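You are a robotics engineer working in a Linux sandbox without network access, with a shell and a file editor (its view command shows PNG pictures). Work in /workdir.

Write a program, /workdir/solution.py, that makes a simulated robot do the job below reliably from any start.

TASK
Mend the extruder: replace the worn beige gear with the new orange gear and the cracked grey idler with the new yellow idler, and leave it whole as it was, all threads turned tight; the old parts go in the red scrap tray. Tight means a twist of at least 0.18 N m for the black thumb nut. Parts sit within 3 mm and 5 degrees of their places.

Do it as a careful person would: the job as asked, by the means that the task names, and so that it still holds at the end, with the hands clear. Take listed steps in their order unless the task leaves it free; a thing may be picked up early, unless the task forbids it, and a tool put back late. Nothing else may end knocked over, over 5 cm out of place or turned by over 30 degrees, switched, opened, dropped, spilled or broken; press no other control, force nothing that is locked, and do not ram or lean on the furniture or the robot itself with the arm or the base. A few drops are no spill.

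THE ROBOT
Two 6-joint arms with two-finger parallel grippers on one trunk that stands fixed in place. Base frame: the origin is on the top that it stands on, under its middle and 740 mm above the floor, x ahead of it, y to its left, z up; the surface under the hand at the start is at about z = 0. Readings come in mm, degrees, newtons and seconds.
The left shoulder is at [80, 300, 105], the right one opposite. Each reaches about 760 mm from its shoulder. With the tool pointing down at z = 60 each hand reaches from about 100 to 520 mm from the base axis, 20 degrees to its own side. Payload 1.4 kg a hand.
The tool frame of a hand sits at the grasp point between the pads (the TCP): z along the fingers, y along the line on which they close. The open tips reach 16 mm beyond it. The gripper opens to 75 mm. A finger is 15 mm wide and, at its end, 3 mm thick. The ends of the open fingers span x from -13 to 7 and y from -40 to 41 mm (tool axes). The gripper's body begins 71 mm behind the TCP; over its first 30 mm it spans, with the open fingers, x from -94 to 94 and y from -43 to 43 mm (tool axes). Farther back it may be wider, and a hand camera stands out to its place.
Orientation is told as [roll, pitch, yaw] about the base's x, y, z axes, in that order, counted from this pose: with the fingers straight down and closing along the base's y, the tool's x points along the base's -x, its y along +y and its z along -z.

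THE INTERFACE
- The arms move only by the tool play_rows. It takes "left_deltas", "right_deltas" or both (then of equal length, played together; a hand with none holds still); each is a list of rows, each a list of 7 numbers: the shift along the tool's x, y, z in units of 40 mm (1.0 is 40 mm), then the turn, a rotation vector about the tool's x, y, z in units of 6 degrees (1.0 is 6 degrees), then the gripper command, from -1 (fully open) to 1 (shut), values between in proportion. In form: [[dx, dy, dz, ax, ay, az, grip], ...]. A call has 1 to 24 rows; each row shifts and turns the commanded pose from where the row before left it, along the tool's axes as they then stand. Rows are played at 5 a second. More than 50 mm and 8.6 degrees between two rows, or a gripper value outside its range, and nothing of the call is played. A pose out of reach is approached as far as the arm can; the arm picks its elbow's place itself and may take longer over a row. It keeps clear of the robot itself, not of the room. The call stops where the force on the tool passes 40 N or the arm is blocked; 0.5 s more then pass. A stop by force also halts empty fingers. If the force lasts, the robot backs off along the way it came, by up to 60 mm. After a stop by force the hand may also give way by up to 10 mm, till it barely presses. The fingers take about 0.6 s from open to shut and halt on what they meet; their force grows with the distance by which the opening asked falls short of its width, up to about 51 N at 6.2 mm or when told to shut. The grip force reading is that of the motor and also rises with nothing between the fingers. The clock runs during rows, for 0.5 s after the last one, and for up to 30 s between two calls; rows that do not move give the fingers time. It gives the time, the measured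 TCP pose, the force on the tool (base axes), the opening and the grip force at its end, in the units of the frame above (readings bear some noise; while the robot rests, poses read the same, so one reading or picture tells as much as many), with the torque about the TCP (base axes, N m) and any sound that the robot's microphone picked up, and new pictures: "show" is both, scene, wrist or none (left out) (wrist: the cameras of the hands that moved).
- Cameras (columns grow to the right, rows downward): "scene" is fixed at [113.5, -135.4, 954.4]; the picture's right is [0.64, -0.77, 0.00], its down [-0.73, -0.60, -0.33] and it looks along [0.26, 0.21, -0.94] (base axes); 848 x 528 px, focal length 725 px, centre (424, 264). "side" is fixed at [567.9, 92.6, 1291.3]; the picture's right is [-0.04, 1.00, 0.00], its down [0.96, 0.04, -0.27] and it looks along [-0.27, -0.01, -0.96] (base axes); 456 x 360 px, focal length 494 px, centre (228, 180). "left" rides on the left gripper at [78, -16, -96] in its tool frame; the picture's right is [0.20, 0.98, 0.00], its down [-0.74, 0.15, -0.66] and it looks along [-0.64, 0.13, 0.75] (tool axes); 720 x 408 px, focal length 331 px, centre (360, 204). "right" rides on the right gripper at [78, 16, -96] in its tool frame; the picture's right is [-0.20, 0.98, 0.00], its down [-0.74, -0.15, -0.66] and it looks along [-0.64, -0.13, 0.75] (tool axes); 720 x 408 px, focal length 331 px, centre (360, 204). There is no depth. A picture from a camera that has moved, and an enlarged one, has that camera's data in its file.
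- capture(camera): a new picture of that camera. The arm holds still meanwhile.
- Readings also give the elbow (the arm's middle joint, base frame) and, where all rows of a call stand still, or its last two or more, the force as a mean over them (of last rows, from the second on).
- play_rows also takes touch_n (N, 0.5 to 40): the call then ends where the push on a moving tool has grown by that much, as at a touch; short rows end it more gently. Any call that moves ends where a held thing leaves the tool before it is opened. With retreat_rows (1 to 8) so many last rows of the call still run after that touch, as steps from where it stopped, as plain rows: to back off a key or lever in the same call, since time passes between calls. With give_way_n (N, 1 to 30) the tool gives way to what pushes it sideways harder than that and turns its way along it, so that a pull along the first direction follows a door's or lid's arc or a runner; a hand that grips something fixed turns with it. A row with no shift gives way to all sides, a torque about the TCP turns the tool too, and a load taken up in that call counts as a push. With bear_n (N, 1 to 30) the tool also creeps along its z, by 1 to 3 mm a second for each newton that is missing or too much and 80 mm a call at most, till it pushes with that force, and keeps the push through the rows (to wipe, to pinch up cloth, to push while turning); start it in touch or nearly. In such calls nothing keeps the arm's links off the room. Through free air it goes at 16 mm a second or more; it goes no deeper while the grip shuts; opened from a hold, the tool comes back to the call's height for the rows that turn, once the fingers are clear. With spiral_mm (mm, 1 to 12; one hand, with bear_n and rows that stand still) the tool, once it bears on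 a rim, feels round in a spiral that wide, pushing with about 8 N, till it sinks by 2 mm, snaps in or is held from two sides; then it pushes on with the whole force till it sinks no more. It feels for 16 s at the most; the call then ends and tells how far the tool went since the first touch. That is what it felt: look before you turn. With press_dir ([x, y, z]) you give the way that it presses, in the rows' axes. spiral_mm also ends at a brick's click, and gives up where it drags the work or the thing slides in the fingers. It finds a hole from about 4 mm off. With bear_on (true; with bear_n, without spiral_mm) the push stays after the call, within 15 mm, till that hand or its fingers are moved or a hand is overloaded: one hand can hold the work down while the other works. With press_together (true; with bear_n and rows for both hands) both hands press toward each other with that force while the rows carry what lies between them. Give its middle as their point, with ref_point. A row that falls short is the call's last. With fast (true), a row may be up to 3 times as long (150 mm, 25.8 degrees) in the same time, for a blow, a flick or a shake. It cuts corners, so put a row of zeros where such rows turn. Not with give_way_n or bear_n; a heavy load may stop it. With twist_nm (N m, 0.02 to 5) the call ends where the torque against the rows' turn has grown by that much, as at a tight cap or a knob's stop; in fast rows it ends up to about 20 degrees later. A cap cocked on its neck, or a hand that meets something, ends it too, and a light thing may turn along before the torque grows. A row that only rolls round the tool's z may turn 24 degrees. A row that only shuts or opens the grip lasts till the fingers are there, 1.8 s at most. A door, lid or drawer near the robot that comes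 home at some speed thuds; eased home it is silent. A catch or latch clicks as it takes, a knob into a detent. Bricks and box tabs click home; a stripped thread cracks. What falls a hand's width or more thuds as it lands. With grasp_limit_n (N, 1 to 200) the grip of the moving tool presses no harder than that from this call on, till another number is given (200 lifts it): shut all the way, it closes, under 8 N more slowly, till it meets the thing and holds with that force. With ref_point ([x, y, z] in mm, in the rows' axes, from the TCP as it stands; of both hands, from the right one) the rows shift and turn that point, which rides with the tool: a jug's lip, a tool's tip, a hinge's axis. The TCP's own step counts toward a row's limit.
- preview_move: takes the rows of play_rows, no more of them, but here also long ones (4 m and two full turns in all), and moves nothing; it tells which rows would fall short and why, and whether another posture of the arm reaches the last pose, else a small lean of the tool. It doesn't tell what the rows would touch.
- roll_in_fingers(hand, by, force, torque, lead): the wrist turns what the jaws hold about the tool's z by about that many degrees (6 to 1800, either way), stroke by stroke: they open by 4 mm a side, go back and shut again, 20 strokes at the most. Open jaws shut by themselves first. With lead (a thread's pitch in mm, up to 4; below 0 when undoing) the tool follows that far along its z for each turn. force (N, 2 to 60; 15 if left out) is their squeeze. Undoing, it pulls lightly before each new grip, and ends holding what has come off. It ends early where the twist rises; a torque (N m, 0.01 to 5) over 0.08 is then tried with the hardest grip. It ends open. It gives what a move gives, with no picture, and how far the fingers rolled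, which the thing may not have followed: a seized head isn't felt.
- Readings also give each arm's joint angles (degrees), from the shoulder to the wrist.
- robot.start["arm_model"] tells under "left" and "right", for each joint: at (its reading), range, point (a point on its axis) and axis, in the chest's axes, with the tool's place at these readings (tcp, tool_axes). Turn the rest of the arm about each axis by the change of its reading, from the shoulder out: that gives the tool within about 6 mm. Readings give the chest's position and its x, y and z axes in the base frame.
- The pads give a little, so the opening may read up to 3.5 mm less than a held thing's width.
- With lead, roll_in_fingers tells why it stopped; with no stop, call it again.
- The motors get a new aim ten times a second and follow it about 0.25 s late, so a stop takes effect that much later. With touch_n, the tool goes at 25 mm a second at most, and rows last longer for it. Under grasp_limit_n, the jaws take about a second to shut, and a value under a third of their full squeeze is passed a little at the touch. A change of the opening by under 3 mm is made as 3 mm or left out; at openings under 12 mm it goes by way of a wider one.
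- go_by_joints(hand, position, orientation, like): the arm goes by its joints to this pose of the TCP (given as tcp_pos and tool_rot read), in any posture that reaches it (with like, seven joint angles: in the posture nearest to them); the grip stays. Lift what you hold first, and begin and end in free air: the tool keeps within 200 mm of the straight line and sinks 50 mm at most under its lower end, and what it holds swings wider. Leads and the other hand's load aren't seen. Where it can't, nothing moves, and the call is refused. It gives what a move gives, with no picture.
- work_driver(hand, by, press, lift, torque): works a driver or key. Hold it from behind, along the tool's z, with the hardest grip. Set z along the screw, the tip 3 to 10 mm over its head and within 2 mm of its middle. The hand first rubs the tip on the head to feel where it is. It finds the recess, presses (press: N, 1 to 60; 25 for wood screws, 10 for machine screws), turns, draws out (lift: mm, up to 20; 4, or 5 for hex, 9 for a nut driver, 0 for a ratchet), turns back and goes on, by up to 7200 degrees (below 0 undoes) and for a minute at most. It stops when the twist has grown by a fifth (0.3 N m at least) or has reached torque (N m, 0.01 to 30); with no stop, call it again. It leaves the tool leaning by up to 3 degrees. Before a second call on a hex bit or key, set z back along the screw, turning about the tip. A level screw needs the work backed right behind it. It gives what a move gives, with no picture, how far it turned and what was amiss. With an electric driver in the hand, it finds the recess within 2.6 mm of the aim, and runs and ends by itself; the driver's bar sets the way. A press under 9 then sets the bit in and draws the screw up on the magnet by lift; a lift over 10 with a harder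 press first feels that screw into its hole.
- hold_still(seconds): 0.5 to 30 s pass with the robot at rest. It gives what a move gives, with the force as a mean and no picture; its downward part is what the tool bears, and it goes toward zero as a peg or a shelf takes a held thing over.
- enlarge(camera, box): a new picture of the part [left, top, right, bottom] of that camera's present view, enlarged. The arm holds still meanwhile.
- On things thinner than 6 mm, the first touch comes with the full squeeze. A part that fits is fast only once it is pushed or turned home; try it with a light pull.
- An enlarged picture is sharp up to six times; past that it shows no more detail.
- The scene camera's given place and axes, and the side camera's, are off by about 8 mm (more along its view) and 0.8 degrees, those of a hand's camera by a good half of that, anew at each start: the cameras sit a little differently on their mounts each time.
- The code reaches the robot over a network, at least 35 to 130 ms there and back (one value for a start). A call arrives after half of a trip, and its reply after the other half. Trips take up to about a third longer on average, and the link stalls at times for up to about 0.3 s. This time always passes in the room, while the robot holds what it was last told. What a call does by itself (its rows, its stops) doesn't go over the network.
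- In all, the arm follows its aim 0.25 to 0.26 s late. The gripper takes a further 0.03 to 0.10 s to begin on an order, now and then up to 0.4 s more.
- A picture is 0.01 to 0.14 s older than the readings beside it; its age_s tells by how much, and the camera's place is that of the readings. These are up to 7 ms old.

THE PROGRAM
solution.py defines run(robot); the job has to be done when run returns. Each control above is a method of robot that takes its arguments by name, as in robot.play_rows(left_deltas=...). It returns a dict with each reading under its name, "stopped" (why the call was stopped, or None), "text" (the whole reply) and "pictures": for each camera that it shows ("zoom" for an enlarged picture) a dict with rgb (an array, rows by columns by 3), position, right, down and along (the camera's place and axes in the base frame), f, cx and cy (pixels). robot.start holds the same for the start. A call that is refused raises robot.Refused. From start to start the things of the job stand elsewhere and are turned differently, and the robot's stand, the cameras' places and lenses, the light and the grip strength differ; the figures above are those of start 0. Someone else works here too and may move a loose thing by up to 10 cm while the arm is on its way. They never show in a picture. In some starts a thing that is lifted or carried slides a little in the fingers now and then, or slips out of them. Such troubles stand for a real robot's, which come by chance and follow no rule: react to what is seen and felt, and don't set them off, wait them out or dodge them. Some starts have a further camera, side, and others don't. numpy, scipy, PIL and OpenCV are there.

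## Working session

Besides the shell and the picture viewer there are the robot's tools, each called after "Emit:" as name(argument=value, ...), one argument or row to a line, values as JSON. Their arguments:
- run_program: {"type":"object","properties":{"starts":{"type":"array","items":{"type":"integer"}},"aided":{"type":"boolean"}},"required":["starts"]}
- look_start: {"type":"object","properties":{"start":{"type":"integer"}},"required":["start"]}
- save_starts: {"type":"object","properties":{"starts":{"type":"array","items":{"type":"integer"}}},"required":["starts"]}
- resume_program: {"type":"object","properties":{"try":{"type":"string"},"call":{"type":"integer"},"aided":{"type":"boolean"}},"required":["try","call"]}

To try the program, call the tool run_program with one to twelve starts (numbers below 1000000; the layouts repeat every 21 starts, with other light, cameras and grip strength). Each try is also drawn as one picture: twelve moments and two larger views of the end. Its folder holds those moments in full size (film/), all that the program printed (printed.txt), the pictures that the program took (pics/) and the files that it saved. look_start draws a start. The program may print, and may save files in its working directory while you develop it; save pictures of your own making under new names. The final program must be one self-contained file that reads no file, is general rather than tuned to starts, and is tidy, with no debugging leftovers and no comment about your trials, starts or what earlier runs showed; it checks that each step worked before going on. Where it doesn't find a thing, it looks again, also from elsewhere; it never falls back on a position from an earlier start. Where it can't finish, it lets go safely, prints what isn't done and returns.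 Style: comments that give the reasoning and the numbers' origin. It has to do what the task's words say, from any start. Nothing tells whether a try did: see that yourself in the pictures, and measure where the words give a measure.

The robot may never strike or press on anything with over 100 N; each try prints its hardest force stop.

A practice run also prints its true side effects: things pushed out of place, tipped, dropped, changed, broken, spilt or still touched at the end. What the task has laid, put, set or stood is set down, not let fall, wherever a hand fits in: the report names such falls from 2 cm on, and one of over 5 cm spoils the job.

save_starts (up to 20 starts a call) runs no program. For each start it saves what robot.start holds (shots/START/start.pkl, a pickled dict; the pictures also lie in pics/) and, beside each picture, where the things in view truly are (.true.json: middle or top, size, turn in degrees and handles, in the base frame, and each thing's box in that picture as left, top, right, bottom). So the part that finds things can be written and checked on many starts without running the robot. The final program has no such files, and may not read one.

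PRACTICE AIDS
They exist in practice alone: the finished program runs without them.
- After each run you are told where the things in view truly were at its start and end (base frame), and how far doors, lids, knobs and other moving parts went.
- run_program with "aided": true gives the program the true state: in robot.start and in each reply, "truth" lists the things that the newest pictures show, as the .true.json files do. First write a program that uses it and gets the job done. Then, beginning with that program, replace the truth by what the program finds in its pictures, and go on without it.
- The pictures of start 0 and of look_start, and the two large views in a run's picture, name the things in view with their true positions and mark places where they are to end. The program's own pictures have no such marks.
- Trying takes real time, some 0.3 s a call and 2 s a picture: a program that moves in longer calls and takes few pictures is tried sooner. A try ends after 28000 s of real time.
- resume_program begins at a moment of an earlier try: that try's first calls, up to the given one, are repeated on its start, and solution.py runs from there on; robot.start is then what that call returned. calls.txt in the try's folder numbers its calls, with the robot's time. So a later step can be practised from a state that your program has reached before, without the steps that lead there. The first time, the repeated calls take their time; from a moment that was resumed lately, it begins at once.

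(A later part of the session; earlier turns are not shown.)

Emit:
run_program(
  starts=[152,153,154,155,156,157,158,159,160,161,162,163],
)

```text
start 152: the program ran to its end; ended at 896 s after 568 calls; force stops 0; side effects: none; picture: runs/090_start152/film.png
truly, at the start (base frame, mm): orange gear middle [237.0, 359.0, 21.0], turned 38.0 degrees; yellow idler middle [199.0, 130.0, 6.0], turned 175.0 degrees; extruder cover middle [280.0, 120.0, 84.0], turned -90.0 degrees; black thumb nut middle [280.0, 130.0, 94.0], turned -90.0 degrees; worn beige gear middle [280.0, 130.0, 67.0], turned -90.0 degrees; cracked grey idler middle [280.0, 155.0, 73.0], turned -90.0 degrees; red scrap tray top [295.0, -28.0, 4.0], turned -90.0 degrees; fan bridge middle [425.0, -330.0, 23.0], turned -90.0 degrees; bridge rest middle [425.0, -330.0, 6.0], turned -90.0 degrees; spares board middle [304.0, 317.0, 11.0], turned -102.0 degrees; stepper driver middle [340.0, -178.0, 18.0], turned -90.0 degrees; controller leaflet middle [579.0, -330.0, 133.0], turned -90.0 degrees; stepper driver middle [290.0, -178.0, 18.0], turned -90.0 degrees; stepper driver middle [340.0, -126.0, 18.0], turned -90.0 degrees; driver holder middle [290.0, -152.0, 6.0], turned -90.0 degrees; stepper driver middle [290.0, -126.0, 18.0], turned -90.0 degrees
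truly, at the end (base frame, mm): orange gear middle [280.0, 130.0, 67.0], turned -122.0 degrees; yellow idler middle [280.0, 155.0, 73.0], turned -90.0 degrees; extruder cover middle [280.0, 120.0, 84.0], turned -90.0 degrees; black thumb nut middle [280.0, 130.0, 95.0], turned 68.0 degrees; worn beige gear middle [254.0, -28.0, 16.0], turned 5.0 degrees; cracked grey idler middle [319.0, -30.0, 10.0], turned -90.0 degrees; red scrap tray top [295.0, -28.0, 4.0], turned -90.0 degrees; fan bridge middle [425.0, -330.0, 23.0], turned -90.0 degrees; bridge rest middle [425.0, -330.0, 6.0], turned -90.0 degrees; stepper driver middle [340.0, -178.0, 18.0], turned -90.0 degrees; controller leaflet middle [579.0, -330.0, 133.0], turned -90.0 degrees; stepper driver middle [290.0, -178.0, 18.0], turned -90.0 degrees; stepper driver middle [340.0, -126.0, 18.0], turned -90.0 degrees; motor pinion middle [280.0, 95.0, 60.0], turned to 0.0 degrees (shut 0.0, open 360.0); driver holder middle [290.0, -152.0, 6.0], turned -90.0 degrees; stepper driver middle [290.0, -126.0, 18.0], turned -90.0 degrees
truly, parts that move: motor pinion turns from 0 (shut) to 360 (open) degrees: 0 at the start, 0 to 0 on the way, 0 at the end
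Trouble: a part slipped out of the fingers
Done.

start 153: the program ran to its end; ended at 878 s after 539 calls; force stops 0; side effects: none; picture: runs/090_start153/film.png
truly, at the start (base frame, mm): orange gear middle [181.0, 498.0, 19.0], turned -18.0 degrees; yellow idler middle [419.0, 384.0, 6.0], turned 80.0 degrees; extruder cover middle [280.0, 320.0, 84.0], turned -90.0 degrees; black thumb nut middle [280.0, 330.0, 94.0], turned -90.0 degrees; worn beige gear middle [280.0, 330.0, 67.0], turned -90.0 degrees; cracked grey idler middle [280.0, 355.0, 73.0], turned -90.0 degrees; red scrap tray top [295.0, 172.0, 4.0], turned -90.0 degrees; black terminal plug middle [354.0, -308.0, 18.0], turned -90.0 degrees; motor pinion middle [280.0, 295.0, 60.0], turned to 0.0 degrees (shut 0.0, open 360.0); green terminal plug middle [312.0, -282.0, 18.0], turned -90.0 degrees; orange terminal plug middle [312.0, -334.0, 18.0], turned -90.0 degrees; plug holder middle [290.0, -308.0, 8.0], turned -90.0 degrees; grey relay middle [268.0, -282.0, 23.0], turned -90.0 degrees; memory stick middle [268.0, -334.0, 28.0], turned -90.0 degrees; red scrap tray middle [295.0, 172.0, 12.0], turned -90.0 degrees; fan bridge middle [425.0, -130.0, 23.0], turned -90.0 degrees
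truly, at the end (base frame, mm): orange gear middle [280.0, 330.0, 67.0], turned 164.0 degrees; yellow idler middle [280.0, 355.0, 73.0], turned -90.0 degrees; extruder cover middle [280.0, 320.0, 84.0], turned -91.0 degrees; black thumb nut middle [280.0, 330.0, 95.0], turned -170.0 degrees; worn beige gear middle [244.0, 171.0, 16.0], turned -5.0 degrees; cracked grey idler middle [316.0, 172.0, 10.0], turned -90.0 degrees; red scrap tray top [295.0, 172.0, 4.0], turned -90.0 degrees; black terminal plug middle [354.0, -308.0, 18.0], turned -90.0 degrees; green terminal plug middle [312.0, -282.0, 18.0], turned -90.0 degrees; orange terminal plug middle [312.0, -334.0, 18.0], turned -90.0 degrees; plug holder middle [290.0, -308.0, 8.0], turned -90.0 degrees; grey relay middle [268.0, -282.0, 23.0], turned -90.0 degrees; memory stick middle [268.0, -334.0, 28.0], turned -90.0 degrees; motor pinion middle [280.0, 295.0, 60.0], turned to 0.0 degrees (shut 0.0, open 360.0); fan bridge middle [425.0, -130.0, 23.0], turned -90.0 degrees; red fuse middle [228.0, -282.0, 16.0], turned -90.0 degrees
truly, parts that move: motor pinion turns from 0 (shut) to 360 (open) degrees: 0 at the start, 0 to 0 on the way, 0 at the end
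Done.

start 154: the program ran to its end; ended at 868 s after 562 calls; force stops 0; side effects: none; picture: runs/090_start154/film.png
truly, at the start (base frame, mm): orange gear middle [280.0, 347.0, 18.0], turned 144.0 degrees; yellow idler middle [430.0, 313.0, 6.0], turned -9.0 degrees; extruder cover middle [280.0, 120.0, 84.0], turned -90.0 degrees; black thumb nut middle [280.0, 130.0, 94.0], turned -90.0 degrees; worn beige gear middle [280.0, 130.0, 67.0], turned -90.0 degrees; cracked grey idler middle [280.0, 155.0, 73.0], turned -90.0 degrees; red scrap tray top [295.0, -28.0, 4.0], turned -90.0 degrees; fan bridge middle [425.0, -330.0, 23.0], turned -90.0 degrees; bridge rest middle [425.0, -330.0, 6.0], turned -90.0 degrees; stepper driver middle [340.0, -178.0, 18.0], turned -90.0 degrees; spares board middle [263.0, 291.0, 11.0], turned -121.0 degrees; controller leaflet middle [579.0, -330.0, 133.0], turned -90.0 degrees; stepper driver middle [290.0, -178.0, 18.0], turned -90.0 degrees; stepper driver middle [340.0, -126.0, 18.0], turned -90.0 degrees; driver holder middle [290.0, -152.0, 6.0], turned -90.0 degrees; stepper driver middle [290.0, -126.0, 18.0], turned -90.0 degrees
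truly, at the end (base frame, mm): orange gear middle [280.0, 130.0, 67.0], turned -69.0 degrees; yellow idler middle [280.0, 155.0, 73.0], turned -90.0 degrees; extruder cover middle [280.0, 120.0, 84.0], turned -90.0 degrees; black thumb nut middle [280.0, 130.0, 95.0], turned -126.0 degrees; worn beige gear middle [245.0, -29.0, 16.0], turned -6.0 degrees; cracked grey idler middle [317.0, -28.0, 10.0], turned -88.0 degrees; red scrap tray top [295.0, -28.0, 4.0], turned -90.0 degrees; fan bridge middle [425.0, -330.0, 23.0], turned -90.0 degrees; bridge rest middle [425.0, -330.0, 6.0], turned -90.0 degrees; stepper driver middle [340.0, -178.0, 18.0], turned -90.0 degrees; controller leaflet middle [579.0, -330.0, 133.0], turned -90.0 degrees; stepper driver middle [290.0, -178.0, 18.0], turned -90.0 degrees; stepper driver middle [340.0, -126.0, 18.0], turned -90.0 degrees; driver holder middle [290.0, -152.0, 6.0], turned -90.0 degrees; motor pinion middle [280.0, 95.0, 60.0], turned to 0.0 degrees (shut 0.0, open 360.0); stepper driver middle [290.0, -126.0, 18.0], turned -90.0 degrees
truly, parts that move: motor pinion turns from 0 (shut) to 360 (open) degrees: 0 at the start, 0 to 0 on the way, 0 at the end
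Done.

start 155: the program ran to its end; ended at 869 s after 549 calls; force stops 0; side effects: none; picture: runs/090_start155/film.png
truly, at the start (base frame, mm): orange gear middle [252.0, 313.0, 17.0], turned 34.0 degrees; yellow idler middle [177.0, 200.0, 16.0], turned -65.0 degrees; extruder cover middle [230.0, 70.0, 84.0], turned -90.0 degrees; black thumb nut middle [230.0, 80.0, 94.0], turned -90.0 degrees; worn beige gear middle [230.0, 80.0, 67.0], turned -90.0 degrees; cracked grey idler middle [230.0, 105.0, 73.0], turned -90.0 degrees; red scrap tray top [245.0, -78.0, 4.0], turned -90.0 degrees; fan bridge middle [375.0, -380.0, 23.0], turned -90.0 degrees; bridge rest middle [375.0, -380.0, 6.0], turned -90.0 degrees; controller leaflet middle [529.0, -380.0, 133.0], turned -90.0 degrees; stepper driver middle [290.0, -228.0, 18.0], turned -90.0 degrees; stepper driver middle [290.0, -176.0, 18.0], turned -90.0 degrees; extruder leaflet middle [529.0, 145.0, 133.0], turned -86.0 degrees; stepper driver middle [240.0, -228.0, 18.0], turned -90.0 degrees; spares board middle [225.0, 236.0, 11.0], turned -78.0 degrees; driver holder middle [240.0, -202.0, 6.0], turned -90.0 degrees
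truly, at the end (base frame, mm): orange gear middle [230.0, 80.0, 67.0], turned -69.0 degrees; yellow idler middle [230.0, 105.0, 73.0], turned -90.0 degrees; extruder cover middle [230.0, 70.0, 84.0], turned -90.0 degrees; black thumb nut middle [230.0, 80.0, 95.0], turned -152.0 degrees; worn beige gear middle [201.0, -80.0, 16.0], turned -84.0 degrees; cracked grey idler middle [274.0, -77.0, 10.0], turned -90.0 degrees; red scrap tray top [245.0, -78.0, 4.0], turned -90.0 degrees; fan bridge middle [375.0, -380.0, 23.0], turned -90.0 degrees; bridge rest middle [375.0, -380.0, 6.0], turned -90.0 degrees; controller leaflet middle [529.0, -380.0, 133.0], turned -90.0 degrees; stepper driver middle [290.0, -228.0, 18.0], turned -90.0 degrees; stepper driver middle [290.0, -176.0, 18.0], turned -90.0 degrees; stepper driver middle [240.0, -228.0, 18.0], turned -90.0 degrees; driver holder middle [240.0, -202.0, 6.0], turned -90.0 degrees; stepper driver middle [240.0, -176.0, 18.0], turned -90.0 degrees; motor pinion middle [230.0, 45.0, 60.0], turned to 0.0 degrees (shut 0.0, open 360.0)
truly, parts that move: motor pinion turns from 0 (shut) to 360 (open) degrees: 0 at the start, 0 to 0 on the way, 0 at the end
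Done.

start 156: the program ran to its end; ended at 916 s after 585 calls; force stops 0; side effects: none; picture: runs/090_start156/film.png
truly, at the start (base frame, mm): orange gear middle [323.0, 378.0, 12.0], turned 75.0 degrees; yellow idler middle [128.0, 164.0, 6.0], turned -61.0 degrees; extruder cover middle [280.0, 120.0, 84.0], turned -90.0 degrees; black thumb nut middle [280.0, 130.0, 94.0], turned -90.0 degrees; worn beige gear middle [280.0, 130.0, 67.0], turned -90.0 degrees; cracked grey idler middle [280.0, 155.0, 73.0], turned -90.0 degrees; red scrap tray top [295.0, -28.0, 4.0], turned -90.0 degrees; fan bridge middle [425.0, -330.0, 23.0], turned -90.0 degrees; bridge rest middle [425.0, -330.0, 6.0], turned -90.0 degrees; spares board middle [295.0, 280.0, 11.0], turned -90.0 degrees; stepper driver middle [340.0, -178.0, 18.0], turned -90.0 degrees; controller leaflet middle [579.0, -330.0, 133.0], turned -90.0 degrees; stepper driver middle [290.0, -178.0, 18.0], turned -90.0 degrees; extruder leaflet middle [592.0, 246.0, 133.0], turned -97.0 degrees; stepper driver middle [340.0, -126.0, 18.0], turned -90.0 degrees; driver holder middle [290.0, -152.0, 6.0], turned -90.0 degrees
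truly, at the end (base frame, mm): orange gear middle [280.0, 130.0, 67.0], turned -144.0 degrees; yellow idler middle [280.0, 155.0, 73.0], turned -90.0 degrees; extruder cover middle [280.0, 120.0, 84.0], turned -90.0 degrees; black thumb nut middle [280.0, 130.0, 95.0], turned 178.0 degrees; worn beige gear middle [254.0, -29.0, 16.0], turned -5.0 degrees; cracked grey idler middle [318.0, -19.0, 10.0], turned -90.0 degrees; red scrap tray top [295.0, -28.0, 4.0], turned -90.0 degrees; fan bridge middle [425.0, -330.0, 23.0], turned -90.0 degrees; bridge rest middle [425.0, -330.0, 6.0], turned -90.0 degrees; stepper driver middle [340.0, -178.0, 18.0], turned -90.0 degrees; controller leaflet middle [579.0, -330.0, 133.0], turned -90.0 degrees; stepper driver middle [290.0, -178.0, 18.0], turned -90.0 degrees; stepper driver middle [340.0, -126.0, 18.0], turned -90.0 degrees; driver holder middle [290.0, -152.0, 6.0], turned -90.0 degrees; stepper driver middle [290.0, -126.0, 18.0], turned -90.0 degrees; steel thumb nut middle [235.0, -178.0, 13.0], turned -90.0 degrees
truly, parts that move: motor pinion turns from 0 (shut) to 360 (open) degrees: 0 at the start, 0 to 2.6 on the way, 2.5 at the end
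Trouble: the thumb nut is not where it was
Done.

start 157: the program ran to its end; ended at 830 s after 539 calls; force stops 0; side effects: none; picture: runs/090_start157/film.png
truly, at the start (base frame, mm): orange gear middle [148.0, 130.0, 12.0], turned -5.0 degrees; yellow idler middle [420.0, 172.0, 6.0], turned 68.0 degrees; extruder cover middle [280.0, 120.0, 84.0], turned -90.0 degrees; black thumb nut middle [280.0, 130.0, 94.0], turned -90.0 degrees; worn beige gear middle [280.0, 130.0, 67.0], turned -90.0 degrees; cracked grey idler middle [280.0, 155.0, 73.0], turned -90.0 degrees; red scrap tray top [295.0, -28.0, 4.0], turned -90.0 degrees; fan bridge middle [425.0, -330.0, 23.0], turned -90.0 degrees; bridge rest middle [425.0, -330.0, 6.0], turned -90.0 degrees; stepper driver middle [340.0, -178.0, 18.0], turned -90.0 degrees; controller leaflet middle [579.0, -330.0, 133.0], turned -90.0 degrees; stepper driver middle [290.0, -178.0, 18.0], turned -90.0 degrees; stepper driver middle [340.0, -126.0, 18.0], turned -90.0 degrees; extruder leaflet middle [596.0, 214.0, 133.0], turned -85.0 degrees; spares board middle [226.0, 247.0, 11.0], turned -63.0 degrees; driver holder middle [290.0, -152.0, 6.0], turned -90.0 degrees
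truly, at the end (base frame, mm): orange gear middle [280.0, 130.0, 67.0], turned -37.0 degrees; yellow idler middle [280.0, 155.0, 73.0], turned -90.0 degrees; extruder cover middle [280.0, 120.0, 84.0], turned -90.0 degrees; black thumb nut middle [280.0, 130.0, 95.0], turned -112.0 degrees; worn beige gear middle [254.0, -31.0, 16.0], turned -94.0 degrees; cracked grey idler middle [320.0, -29.0, 10.0], turned -90.0 degrees; red scrap tray top [295.0, -28.0, 4.0], turned -90.0 degrees; fan bridge middle [425.0, -330.0, 23.0], turned -90.0 degrees; bridge rest middle [425.0, -330.0, 6.0], turned -90.0 degrees; stepper driver middle [340.0, -178.0, 18.0], turned -90.0 degrees; controller leaflet middle [579.0, -330.0, 133.0], turned -90.0 degrees; stepper driver middle [290.0, -178.0, 18.0], turned -90.0 degrees; stepper driver middle [340.0, -126.0, 18.0], turned -90.0 degrees; driver holder middle [290.0, -152.0, 6.0], turned -90.0 degrees; motor pinion middle [280.0, 95.0, 60.0], turned to 0.0 degrees (shut 0.0, open 360.0); stepper driver middle [290.0, -126.0, 18.0], turned -90.0 degrees
truly, parts that move: motor pinion turns from 0 (shut) to 360 (open) degrees: 0 at the start, 0 to 0 on the way, 0 at the end
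Done.

start 158: the program ran to its end; ended at 854 s after 562 calls; force stops 0; side effects: none; picture: runs/090_start158/film.png
truly, at the start (base frame, mm): orange gear middle [184.0, 184.0, 12.0], turned 14.0 degrees; yellow idler middle [365.0, 323.0, 11.0], turned 44.0 degrees; extruder cover middle [280.0, 120.0, 84.0], turned -90.0 degrees; black thumb nut middle [280.0, 130.0, 94.0], turned -90.0 degrees; worn beige gear middle [280.0, 130.0, 67.0], turned -90.0 degrees; cracked grey idler middle [280.0, 155.0, 73.0], turned -90.0 degrees; red scrap tray top [295.0, -28.0, 4.0], turned -90.0 degrees; fan bridge middle [425.0, -330.0, 23.0], turned -90.0 degrees; bridge rest middle [425.0, -330.0, 6.0], turned -90.0 degrees; stepper driver middle [340.0, -178.0, 18.0], turned -90.0 degrees; controller leaflet middle [579.0, -330.0, 133.0], turned -90.0 degrees; spares board middle [256.0, 317.0, 11.0], turned -87.0 degrees; stepper driver middle [290.0, -178.0, 18.0], turned -90.0 degrees; stepper driver middle [340.0, -126.0, 18.0], turned -90.0 degrees; driver holder middle [290.0, -152.0, 6.0], turned -90.0 degrees; extruder leaflet middle [603.0, 218.0, 133.0], turned -87.0 degrees
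truly, at the end (base frame, mm): orange gear middle [280.0, 130.0, 67.0], turned 16.0 degrees; yellow idler middle [280.0, 155.0, 73.0], turned -90.0 degrees; extruder cover middle [281.0, 120.0, 84.0], turned -89.0 degrees; black thumb nut middle [280.0, 130.0, 95.0], turned -122.0 degrees; worn beige gear middle [255.0, -28.0, 16.0], turned 4.0 degrees; cracked grey idler middle [317.0, -36.0, 10.0], turned -92.0 degrees; red scrap tray top [295.0, -29.0, 4.0], turned -90.0 degrees; fan bridge middle [425.0, -330.0, 23.0], turned -90.0 degrees; bridge rest middle [425.0, -330.0, 6.0], turned -90.0 degrees; stepper driver middle [340.0, -178.0, 18.0], turned -90.0 degrees; controller leaflet middle [579.0, -330.0, 133.0], turned -90.0 degrees; stepper driver middle [290.0, -178.0, 18.0], turned -90.0 degrees; stepper driver middle [340.0, -126.0, 18.0], turned -90.0 degrees; driver holder middle [290.0, -152.0, 6.0], turned -90.0 degrees; motor pinion middle [280.0, 95.0, 60.0], turned to 0.0 degrees (shut 0.0, open 360.0); stepper driver middle [290.0, -126.0, 18.0], turned -90.0 degrees
truly, parts that move: motor pinion turns from 0 (shut) to 360 (open) degrees: 0 at the start, 0 to 0 on the way, 0 at the end
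Done.

start 159: the program ran to its end; ended at 842 s after 558 calls; force stops 0; side effects: none; picture: runs/090_start159/film.png
truly, at the start (base frame, mm): orange gear middle [311.0, 130.0, 12.0], turned 160.0 degrees; yellow idler middle [259.0, 324.0, 10.0], turned 63.0 degrees; extruder cover middle [230.0, 70.0, 84.0], turned -90.0 degrees; black thumb nut middle [230.0, 80.0, 94.0], turned -90.0 degrees; worn beige gear middle [230.0, 80.0, 67.0], turned -90.0 degrees; cracked grey idler middle [230.0, 105.0, 73.0], turned -90.0 degrees; red scrap tray top [245.0, -78.0, 4.0], turned -90.0 degrees; fan bridge middle [375.0, -380.0, 23.0], turned -90.0 degrees; bridge rest middle [375.0, -380.0, 6.0], turned -90.0 degrees; controller leaflet middle [529.0, -380.0, 133.0], turned -90.0 degrees; stepper driver middle [290.0, -228.0, 18.0], turned -90.0 degrees; stepper driver middle [290.0, -176.0, 18.0], turned -90.0 degrees; stepper driver middle [240.0, -228.0, 18.0], turned -90.0 degrees; spares board middle [230.0, 275.0, 11.0], turned -117.0 degrees; driver holder middle [240.0, -202.0, 6.0], turned -90.0 degrees; stepper driver middle [240.0, -176.0, 18.0], turned -90.0 degrees
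truly, at the end (base frame, mm): orange gear middle [230.0, 80.0, 67.0], turned 111.0 degrees; yellow idler middle [230.0, 105.0, 73.0], turned -90.0 degrees; extruder cover middle [230.0, 70.0, 84.0], turned -90.0 degrees; black thumb nut middle [230.0, 80.0, 95.0], turned -125.0 degrees; worn beige gear middle [204.0, -81.0, 16.0], turned -95.0 degrees; cracked grey idler middle [272.0, -79.0, 10.0], turned -90.0 degrees; red scrap tray top [245.0, -78.0, 4.0], turned -90.0 degrees; fan bridge middle [375.0, -380.0, 23.0], turned -90.0 degrees; bridge rest middle [375.0, -380.0, 6.0], turned -90.0 degrees; controller leaflet middle [529.0, -380.0, 133.0], turned -90.0 degrees; stepper driver middle [290.0, -228.0, 18.0], turned -90.0 degrees; stepper driver middle [290.0, -176.0, 18.0], turned -90.0 degrees; stepper driver middle [240.0, -228.0, 18.0], turned -90.0 degrees; driver holder middle [240.0, -202.0, 6.0], turned -90.0 degrees; motor pinion middle [230.0, 45.0, 60.0], turned to 0.0 degrees (shut 0.0, open 360.0); stepper driver middle [240.0, -176.0, 18.0], turned -90.0 degrees
truly, parts that move: motor pinion turns from 0 (shut) to 360 (open) degrees: 0 at the start, 0 to 0 on the way, 0 at the end
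Trouble: the cover is not where it was
Done.

start 160: the program ran to its end; ended at 901 s after 579 calls; force stops 0; side effects: none; picture: runs/090_start160/film.png
truly, at the start (base frame, mm): orange gear middle [349.0, 72.0, 16.0], turned 167.0 degrees; yellow idler middle [229.0, 372.0, 6.0], turned 73.0 degrees; extruder cover middle [280.0, 120.0, 84.0], turned -90.0 degrees; black thumb nut middle [280.0, 130.0, 94.0], turned -90.0 degrees; worn beige gear middle [280.0, 130.0, 67.0], turned -90.0 degrees; cracked grey idler middle [280.0, 155.0, 73.0], turned -90.0 degrees; red scrap tray top [295.0, -28.0, 4.0], turned -90.0 degrees; fan bridge middle [425.0, -330.0, 23.0], turned -90.0 degrees; bridge rest middle [425.0, -330.0, 6.0], turned -90.0 degrees; spares board middle [295.0, 280.0, 11.0], turned -90.0 degrees; stepper driver middle [340.0, -178.0, 18.0], turned -90.0 degrees; controller leaflet middle [579.0, -330.0, 133.0], turned -90.0 degrees; stepper driver middle [290.0, -178.0, 18.0], turned -90.0 degrees; stepper driver middle [340.0, -126.0, 18.0], turned -90.0 degrees; driver holder middle [290.0, -152.0, 6.0], turned -90.0 degrees; stepper driver middle [290.0, -126.0, 18.0], turned -90.0 degrees
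truly, at the end (base frame, mm): orange gear middle [280.0, 130.0, 67.0], turned 58.0 degrees; yellow idler middle [280.0, 155.0, 73.0], turned -90.0 degrees; extruder cover middle [281.0, 120.0, 84.0], turned -89.0 degrees; black thumb nut middle [280.0, 130.0, 95.0], turned -87.0 degrees; worn beige gear middle [255.0, -25.0, 16.0], turned -85.0 degrees; cracked grey idler middle [320.0, -29.0, 10.0], turned -90.0 degrees; red scrap tray top [295.0, -28.0, 4.0], turned -90.0 degrees; fan bridge middle [425.0, -330.0, 23.0], turned -90.0 degrees; bridge rest middle [425.0, -330.0, 6.0], turned -90.0 degrees; stepper driver middle [340.0, -178.0, 18.0], turned -90.0 degrees; controller leaflet middle [579.0, -330.0, 133.0], turned -90.0 degrees; stepper driver middle [290.0, -178.0, 18.0], turned -90.0 degrees; stepper driver middle [340.0, -126.0, 18.0], turned -90.0 degrees; driver holder middle [290.0, -152.0, 6.0], turned -90.0 degrees; motor pinion middle [280.0, 95.0, 60.0], turned to 0.0 degrees (shut 0.0, open 360.0); stepper driver middle [290.0, -126.0, 18.0], turned -90.0 degrees
truly, parts that move: motor pinion turns from 0 (shut) to 360 (open) degrees: 0 at the start, 0 to 0 on the way, 0 at the end
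Trouble: a part slipped out of the fingers
Done.

start 161: the program ran to its end; ended at 894 s after 550 calls; force stops 0; side effects: none; picture: runs/090_start161/film.png
truly, at the start (base frame, mm): orange gear middle [162.0, 228.0, 12.0], turned 31.0 degrees; yellow idler middle [330.0, 397.0, 6.0], turned -84.0 degrees; extruder cover middle [280.0, 120.0, 84.0], turned -90.0 degrees; black thumb nut middle [280.0, 130.0, 94.0], turned -90.0 degrees; worn beige gear middle [280.0, 130.0, 67.0], turned -90.0 degrees; cracked grey idler middle [280.0, 155.0, 73.0], turned -90.0 degrees; red scrap tray top [295.0, -28.0, 4.0], turned -90.0 degrees; fan bridge middle [425.0, -330.0, 23.0], turned -90.0 degrees; bridge rest middle [425.0, -330.0, 6.0], turned -90.0 degrees; spares board middle [295.0, 280.0, 11.0], turned -90.0 degrees; stepper driver middle [340.0, -178.0, 18.0], turned -90.0 degrees; controller leaflet middle [579.0, -330.0, 133.0], turned -90.0 degrees; stepper driver middle [290.0, -178.0, 18.0], turned -90.0 degrees; stepper driver middle [340.0, -126.0, 18.0], turned -90.0 degrees; driver holder middle [290.0, -152.0, 6.0], turned -90.0 degrees; extruder leaflet middle [578.0, 157.0, 133.0], turned -91.0 degrees
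truly, at the end (base frame, mm): orange gear middle [280.0, 130.0, 67.0], turned -101.0 degrees; yellow idler middle [280.0, 155.0, 73.0], turned -90.0 degrees; extruder cover middle [280.0, 120.0, 84.0], turned -90.0 degrees; black thumb nut middle [280.0, 130.0, 95.0], turned -123.0 degrees; worn beige gear middle [255.0, -36.0, 16.0], turned -95.0 degrees; cracked grey idler middle [319.0, -21.0, 10.0], turned -90.0 degrees; red scrap tray top [295.0, -28.0, 4.0], turned -90.0 degrees; fan bridge middle [425.0, -330.0, 23.0], turned -90.0 degrees; bridge rest middle [425.0, -330.0, 6.0], turned -90.0 degrees; stepper driver middle [340.0, -178.0, 18.0], turned -90.0 degrees; controller leaflet middle [579.0, -330.0, 133.0], turned -90.0 degrees; stepper driver middle [290.0, -178.0, 18.0], turned -90.0 degrees; stepper driver middle [340.0, -126.0, 18.0], turned -90.0 degrees; driver holder middle [290.0, -152.0, 6.0], turned -90.0 degrees; motor pinion middle [280.0, 95.0, 60.0], turned to 0.0 degrees (shut 0.0, open 360.0); stepper driver middle [290.0, -126.0, 18.0], turned -90.0 degrees
truly, parts that move: motor pinion turns from 0 (shut) to 360 (open) degrees: 0 at the start, 0 to 0 on the way, 0 at the end
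Done.

start 162: the program ran to its end; ended at 912 s after 583 calls; force stops 0; side effects: none; picture: runs/090_start162/film.png
truly, at the start (base frame, mm): orange gear middle [140.0, 513.0, 21.0], turned 155.0 degrees; yellow idler middle [375.0, 331.0, 6.0], turned -174.0 degrees; extruder cover middle [280.0, 320.0, 84.0], turned -90.0 degrees; black thumb nut middle [280.0, 330.0, 94.0], turned -90.0 degrees; worn beige gear middle [280.0, 330.0, 67.0], turned -90.0 degrees; cracked grey idler middle [280.0, 355.0, 73.0], turned -90.0 degrees; red scrap tray top [295.0, 172.0, 4.0], turned -90.0 degrees; black terminal plug middle [354.0, -308.0, 18.0], turned -90.0 degrees; motor pinion middle [280.0, 295.0, 60.0], turned to 0.0 degrees (shut 0.0, open 360.0); green terminal plug middle [312.0, -282.0, 18.0], turned -90.0 degrees; orange terminal plug middle [312.0, -334.0, 18.0], turned -90.0 degrees; plug holder middle [290.0, -308.0, 8.0], turned -90.0 degrees; grey relay middle [268.0, -282.0, 23.0], turned -90.0 degrees; memory stick middle [268.0, -334.0, 28.0], turned -90.0 degrees; red scrap tray middle [295.0, 172.0, 12.0], turned -90.0 degrees; fan bridge middle [425.0, -130.0, 23.0], turned -90.0 degrees
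truly, at the end (base frame, mm): orange gear middle [280.0, 330.0, 67.0], turned -27.0 degrees; yellow idler middle [280.0, 355.0, 73.0], turned -90.0 degrees; extruder cover middle [280.0, 320.0, 84.0], turned -90.0 degrees; black thumb nut middle [280.0, 330.0, 95.0], turned -151.0 degrees; worn beige gear middle [254.0, 173.0, 16.0], turned 5.0 degrees; cracked grey idler middle [315.0, 180.0, 10.0], turned -90.0 degrees; red scrap tray top [295.0, 172.0, 4.0], turned -90.0 degrees; black terminal plug middle [354.0, -308.0, 18.0], turned -90.0 degrees; green terminal plug middle [312.0, -282.0, 18.0], turned -90.0 degrees; orange terminal plug middle [312.0, -334.0, 18.0], turned -90.0 degrees; plug holder middle [290.0, -308.0, 8.0], turned -90.0 degrees; grey relay middle [268.0, -282.0, 23.0], turned -90.0 degrees; memory stick middle [268.0, -334.0, 28.0], turned -90.0 degrees; motor pinion middle [280.0, 295.0, 60.0], turned to 0.0 degrees (shut 0.0, open 360.0); fan bridge middle [425.0, -130.0, 23.0], turned -90.0 degrees; red fuse middle [228.0, -282.0, 16.0], turned -90.0 degrees
truly, parts that move: motor pinion turns from 0 (shut) to 360 (open) degrees: 0 at the start, 0 to 0 on the way, 0 at the end
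Done.

start 163: the program ran to its end; ended at 927 s after 576 calls; force stops 0; side effects: none; picture: runs/090_start163/film.png
truly, at the start (base frame, mm): orange gear middle [145.0, 188.0, 12.0], turned -65.0 degrees; yellow idler middle [110.0, 80.0, 6.0], turned 106.0 degrees; extruder cover middle [230.0, 70.0, 84.0], turned -90.0 degrees; black thumb nut middle [230.0, 80.0, 94.0], turned -90.0 degrees; worn beige gear middle [230.0, 80.0, 67.0], turned -90.0 degrees; cracked grey idler middle [230.0, 105.0, 73.0], turned -90.0 degrees; red scrap tray top [245.0, -78.0, 4.0], turned -90.0 degrees; fan bridge middle [375.0, -380.0, 23.0], turned -90.0 degrees; bridge rest middle [375.0, -380.0, 6.0], turned -90.0 degrees; controller leaflet middle [529.0, -380.0, 133.0], turned -90.0 degrees; stepper driver middle [290.0, -228.0, 18.0], turned -90.0 degrees; spares board middle [259.0, 241.0, 11.0], turned -87.0 degrees; stepper driver middle [290.0, -176.0, 18.0], turned -90.0 degrees; stepper driver middle [240.0, -228.0, 18.0], turned -90.0 degrees; extruder leaflet middle [542.0, 151.0, 133.0], turned -83.0 degrees; driver holder middle [240.0, -202.0, 6.0], turned -90.0 degrees
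truly, at the end (base frame, mm): orange gear middle [230.0, 80.0, 67.0], turned -164.0 degrees; yellow idler middle [230.0, 105.0, 73.0], turned -90.0 degrees; extruder cover middle [230.0, 70.0, 84.0], turned -90.0 degrees; black thumb nut middle [230.0, 80.0, 95.0], turned -128.0 degrees; worn beige gear middle [205.0, -80.0, 16.0], turned 6.0 degrees; cracked grey idler middle [269.0, -77.0, 10.0], turned -86.0 degrees; red scrap tray top [245.0, -78.0, 4.0], turned -90.0 degrees; fan bridge middle [375.0, -380.0, 23.0], turned -90.0 degrees; bridge rest middle [375.0, -380.0, 6.0], turned -90.0 degrees; controller leaflet middle [529.0, -380.0, 133.0], turned -90.0 degrees; stepper driver middle [290.0, -228.0, 18.0], turned -90.0 degrees; stepper driver middle [290.0, -176.0, 18.0], turned -90.0 degrees; stepper driver middle [240.0, -228.0, 18.0], turned -90.0 degrees; driver holder middle [240.0, -202.0, 6.0], turned -90.0 degrees; stepper driver middle [240.0, -176.0, 18.0], turned -90.0 degrees; motor pinion middle [230.0, 45.0, 60.0], turned to 0.0 degrees (shut 0.0, open 360.0)
truly, parts that move: motor pinion turns from 0 (shut) to 360 (open) degrees: 0 at the start, 0 to 0 on the way, 0 at the end
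Done.
```

```bash
cd /workdir && cmp solution.py old/v13/solution_final.py && echo same && grep -h Trouble runs/089_*/printed.txt runs/090_*/printed.txt | sort | uniq -c; python3 - <<'E'
import cv2,glob,numpy as np
ims=[]
for s in range(152,164):
    f=sorted(glob.glob(f'runs/090_start{s}/pics/*_zoom.png'))[-1]
    im=cv2.resize(cv2.imread(f),(480,272)); cv2.putText(im,str(s),(5,25),0,.9,(0,255,255),2); ims.append(im)
cv2.imwrite('/tmp/last2.png',np.vstack([np.hstack(ims[i:i+3]) for i in range(0,12,3)]))
E
```

```text
same
      3 Trouble: a part slipped out of the fingers
      1 Trouble: the cover is not where it was
      1 Trouble: the new gear is not where it was
      2 Trouble: the new idler is not where it was
      1 Trouble: the thumb nut is not where it was
```

View /tmp/last2.png

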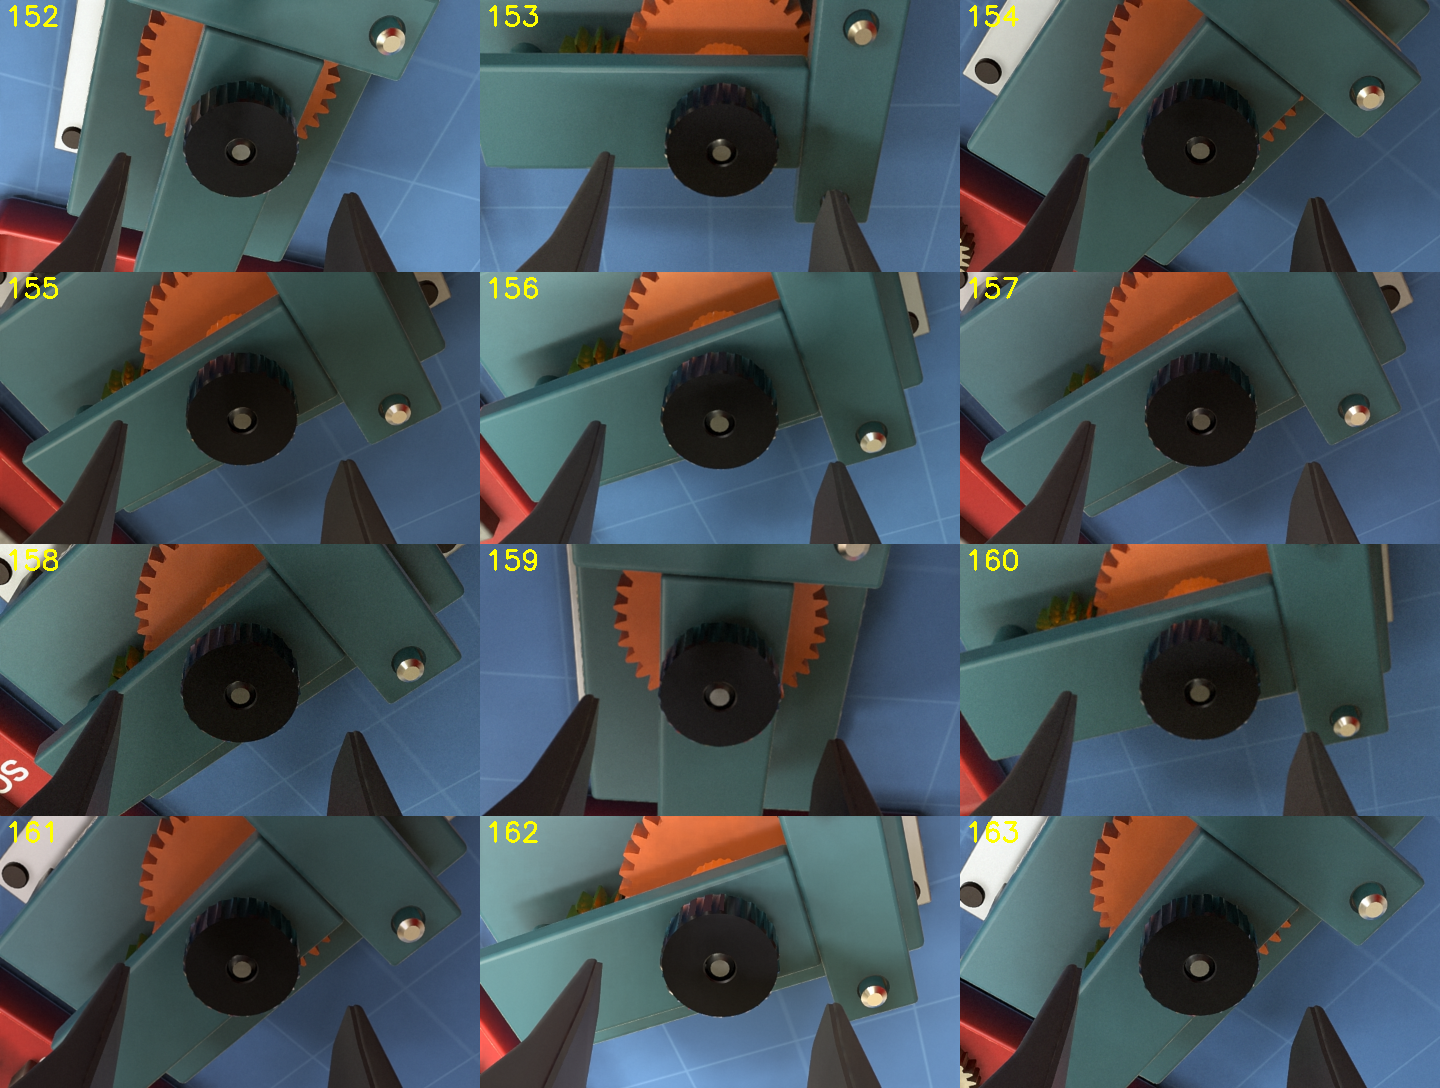

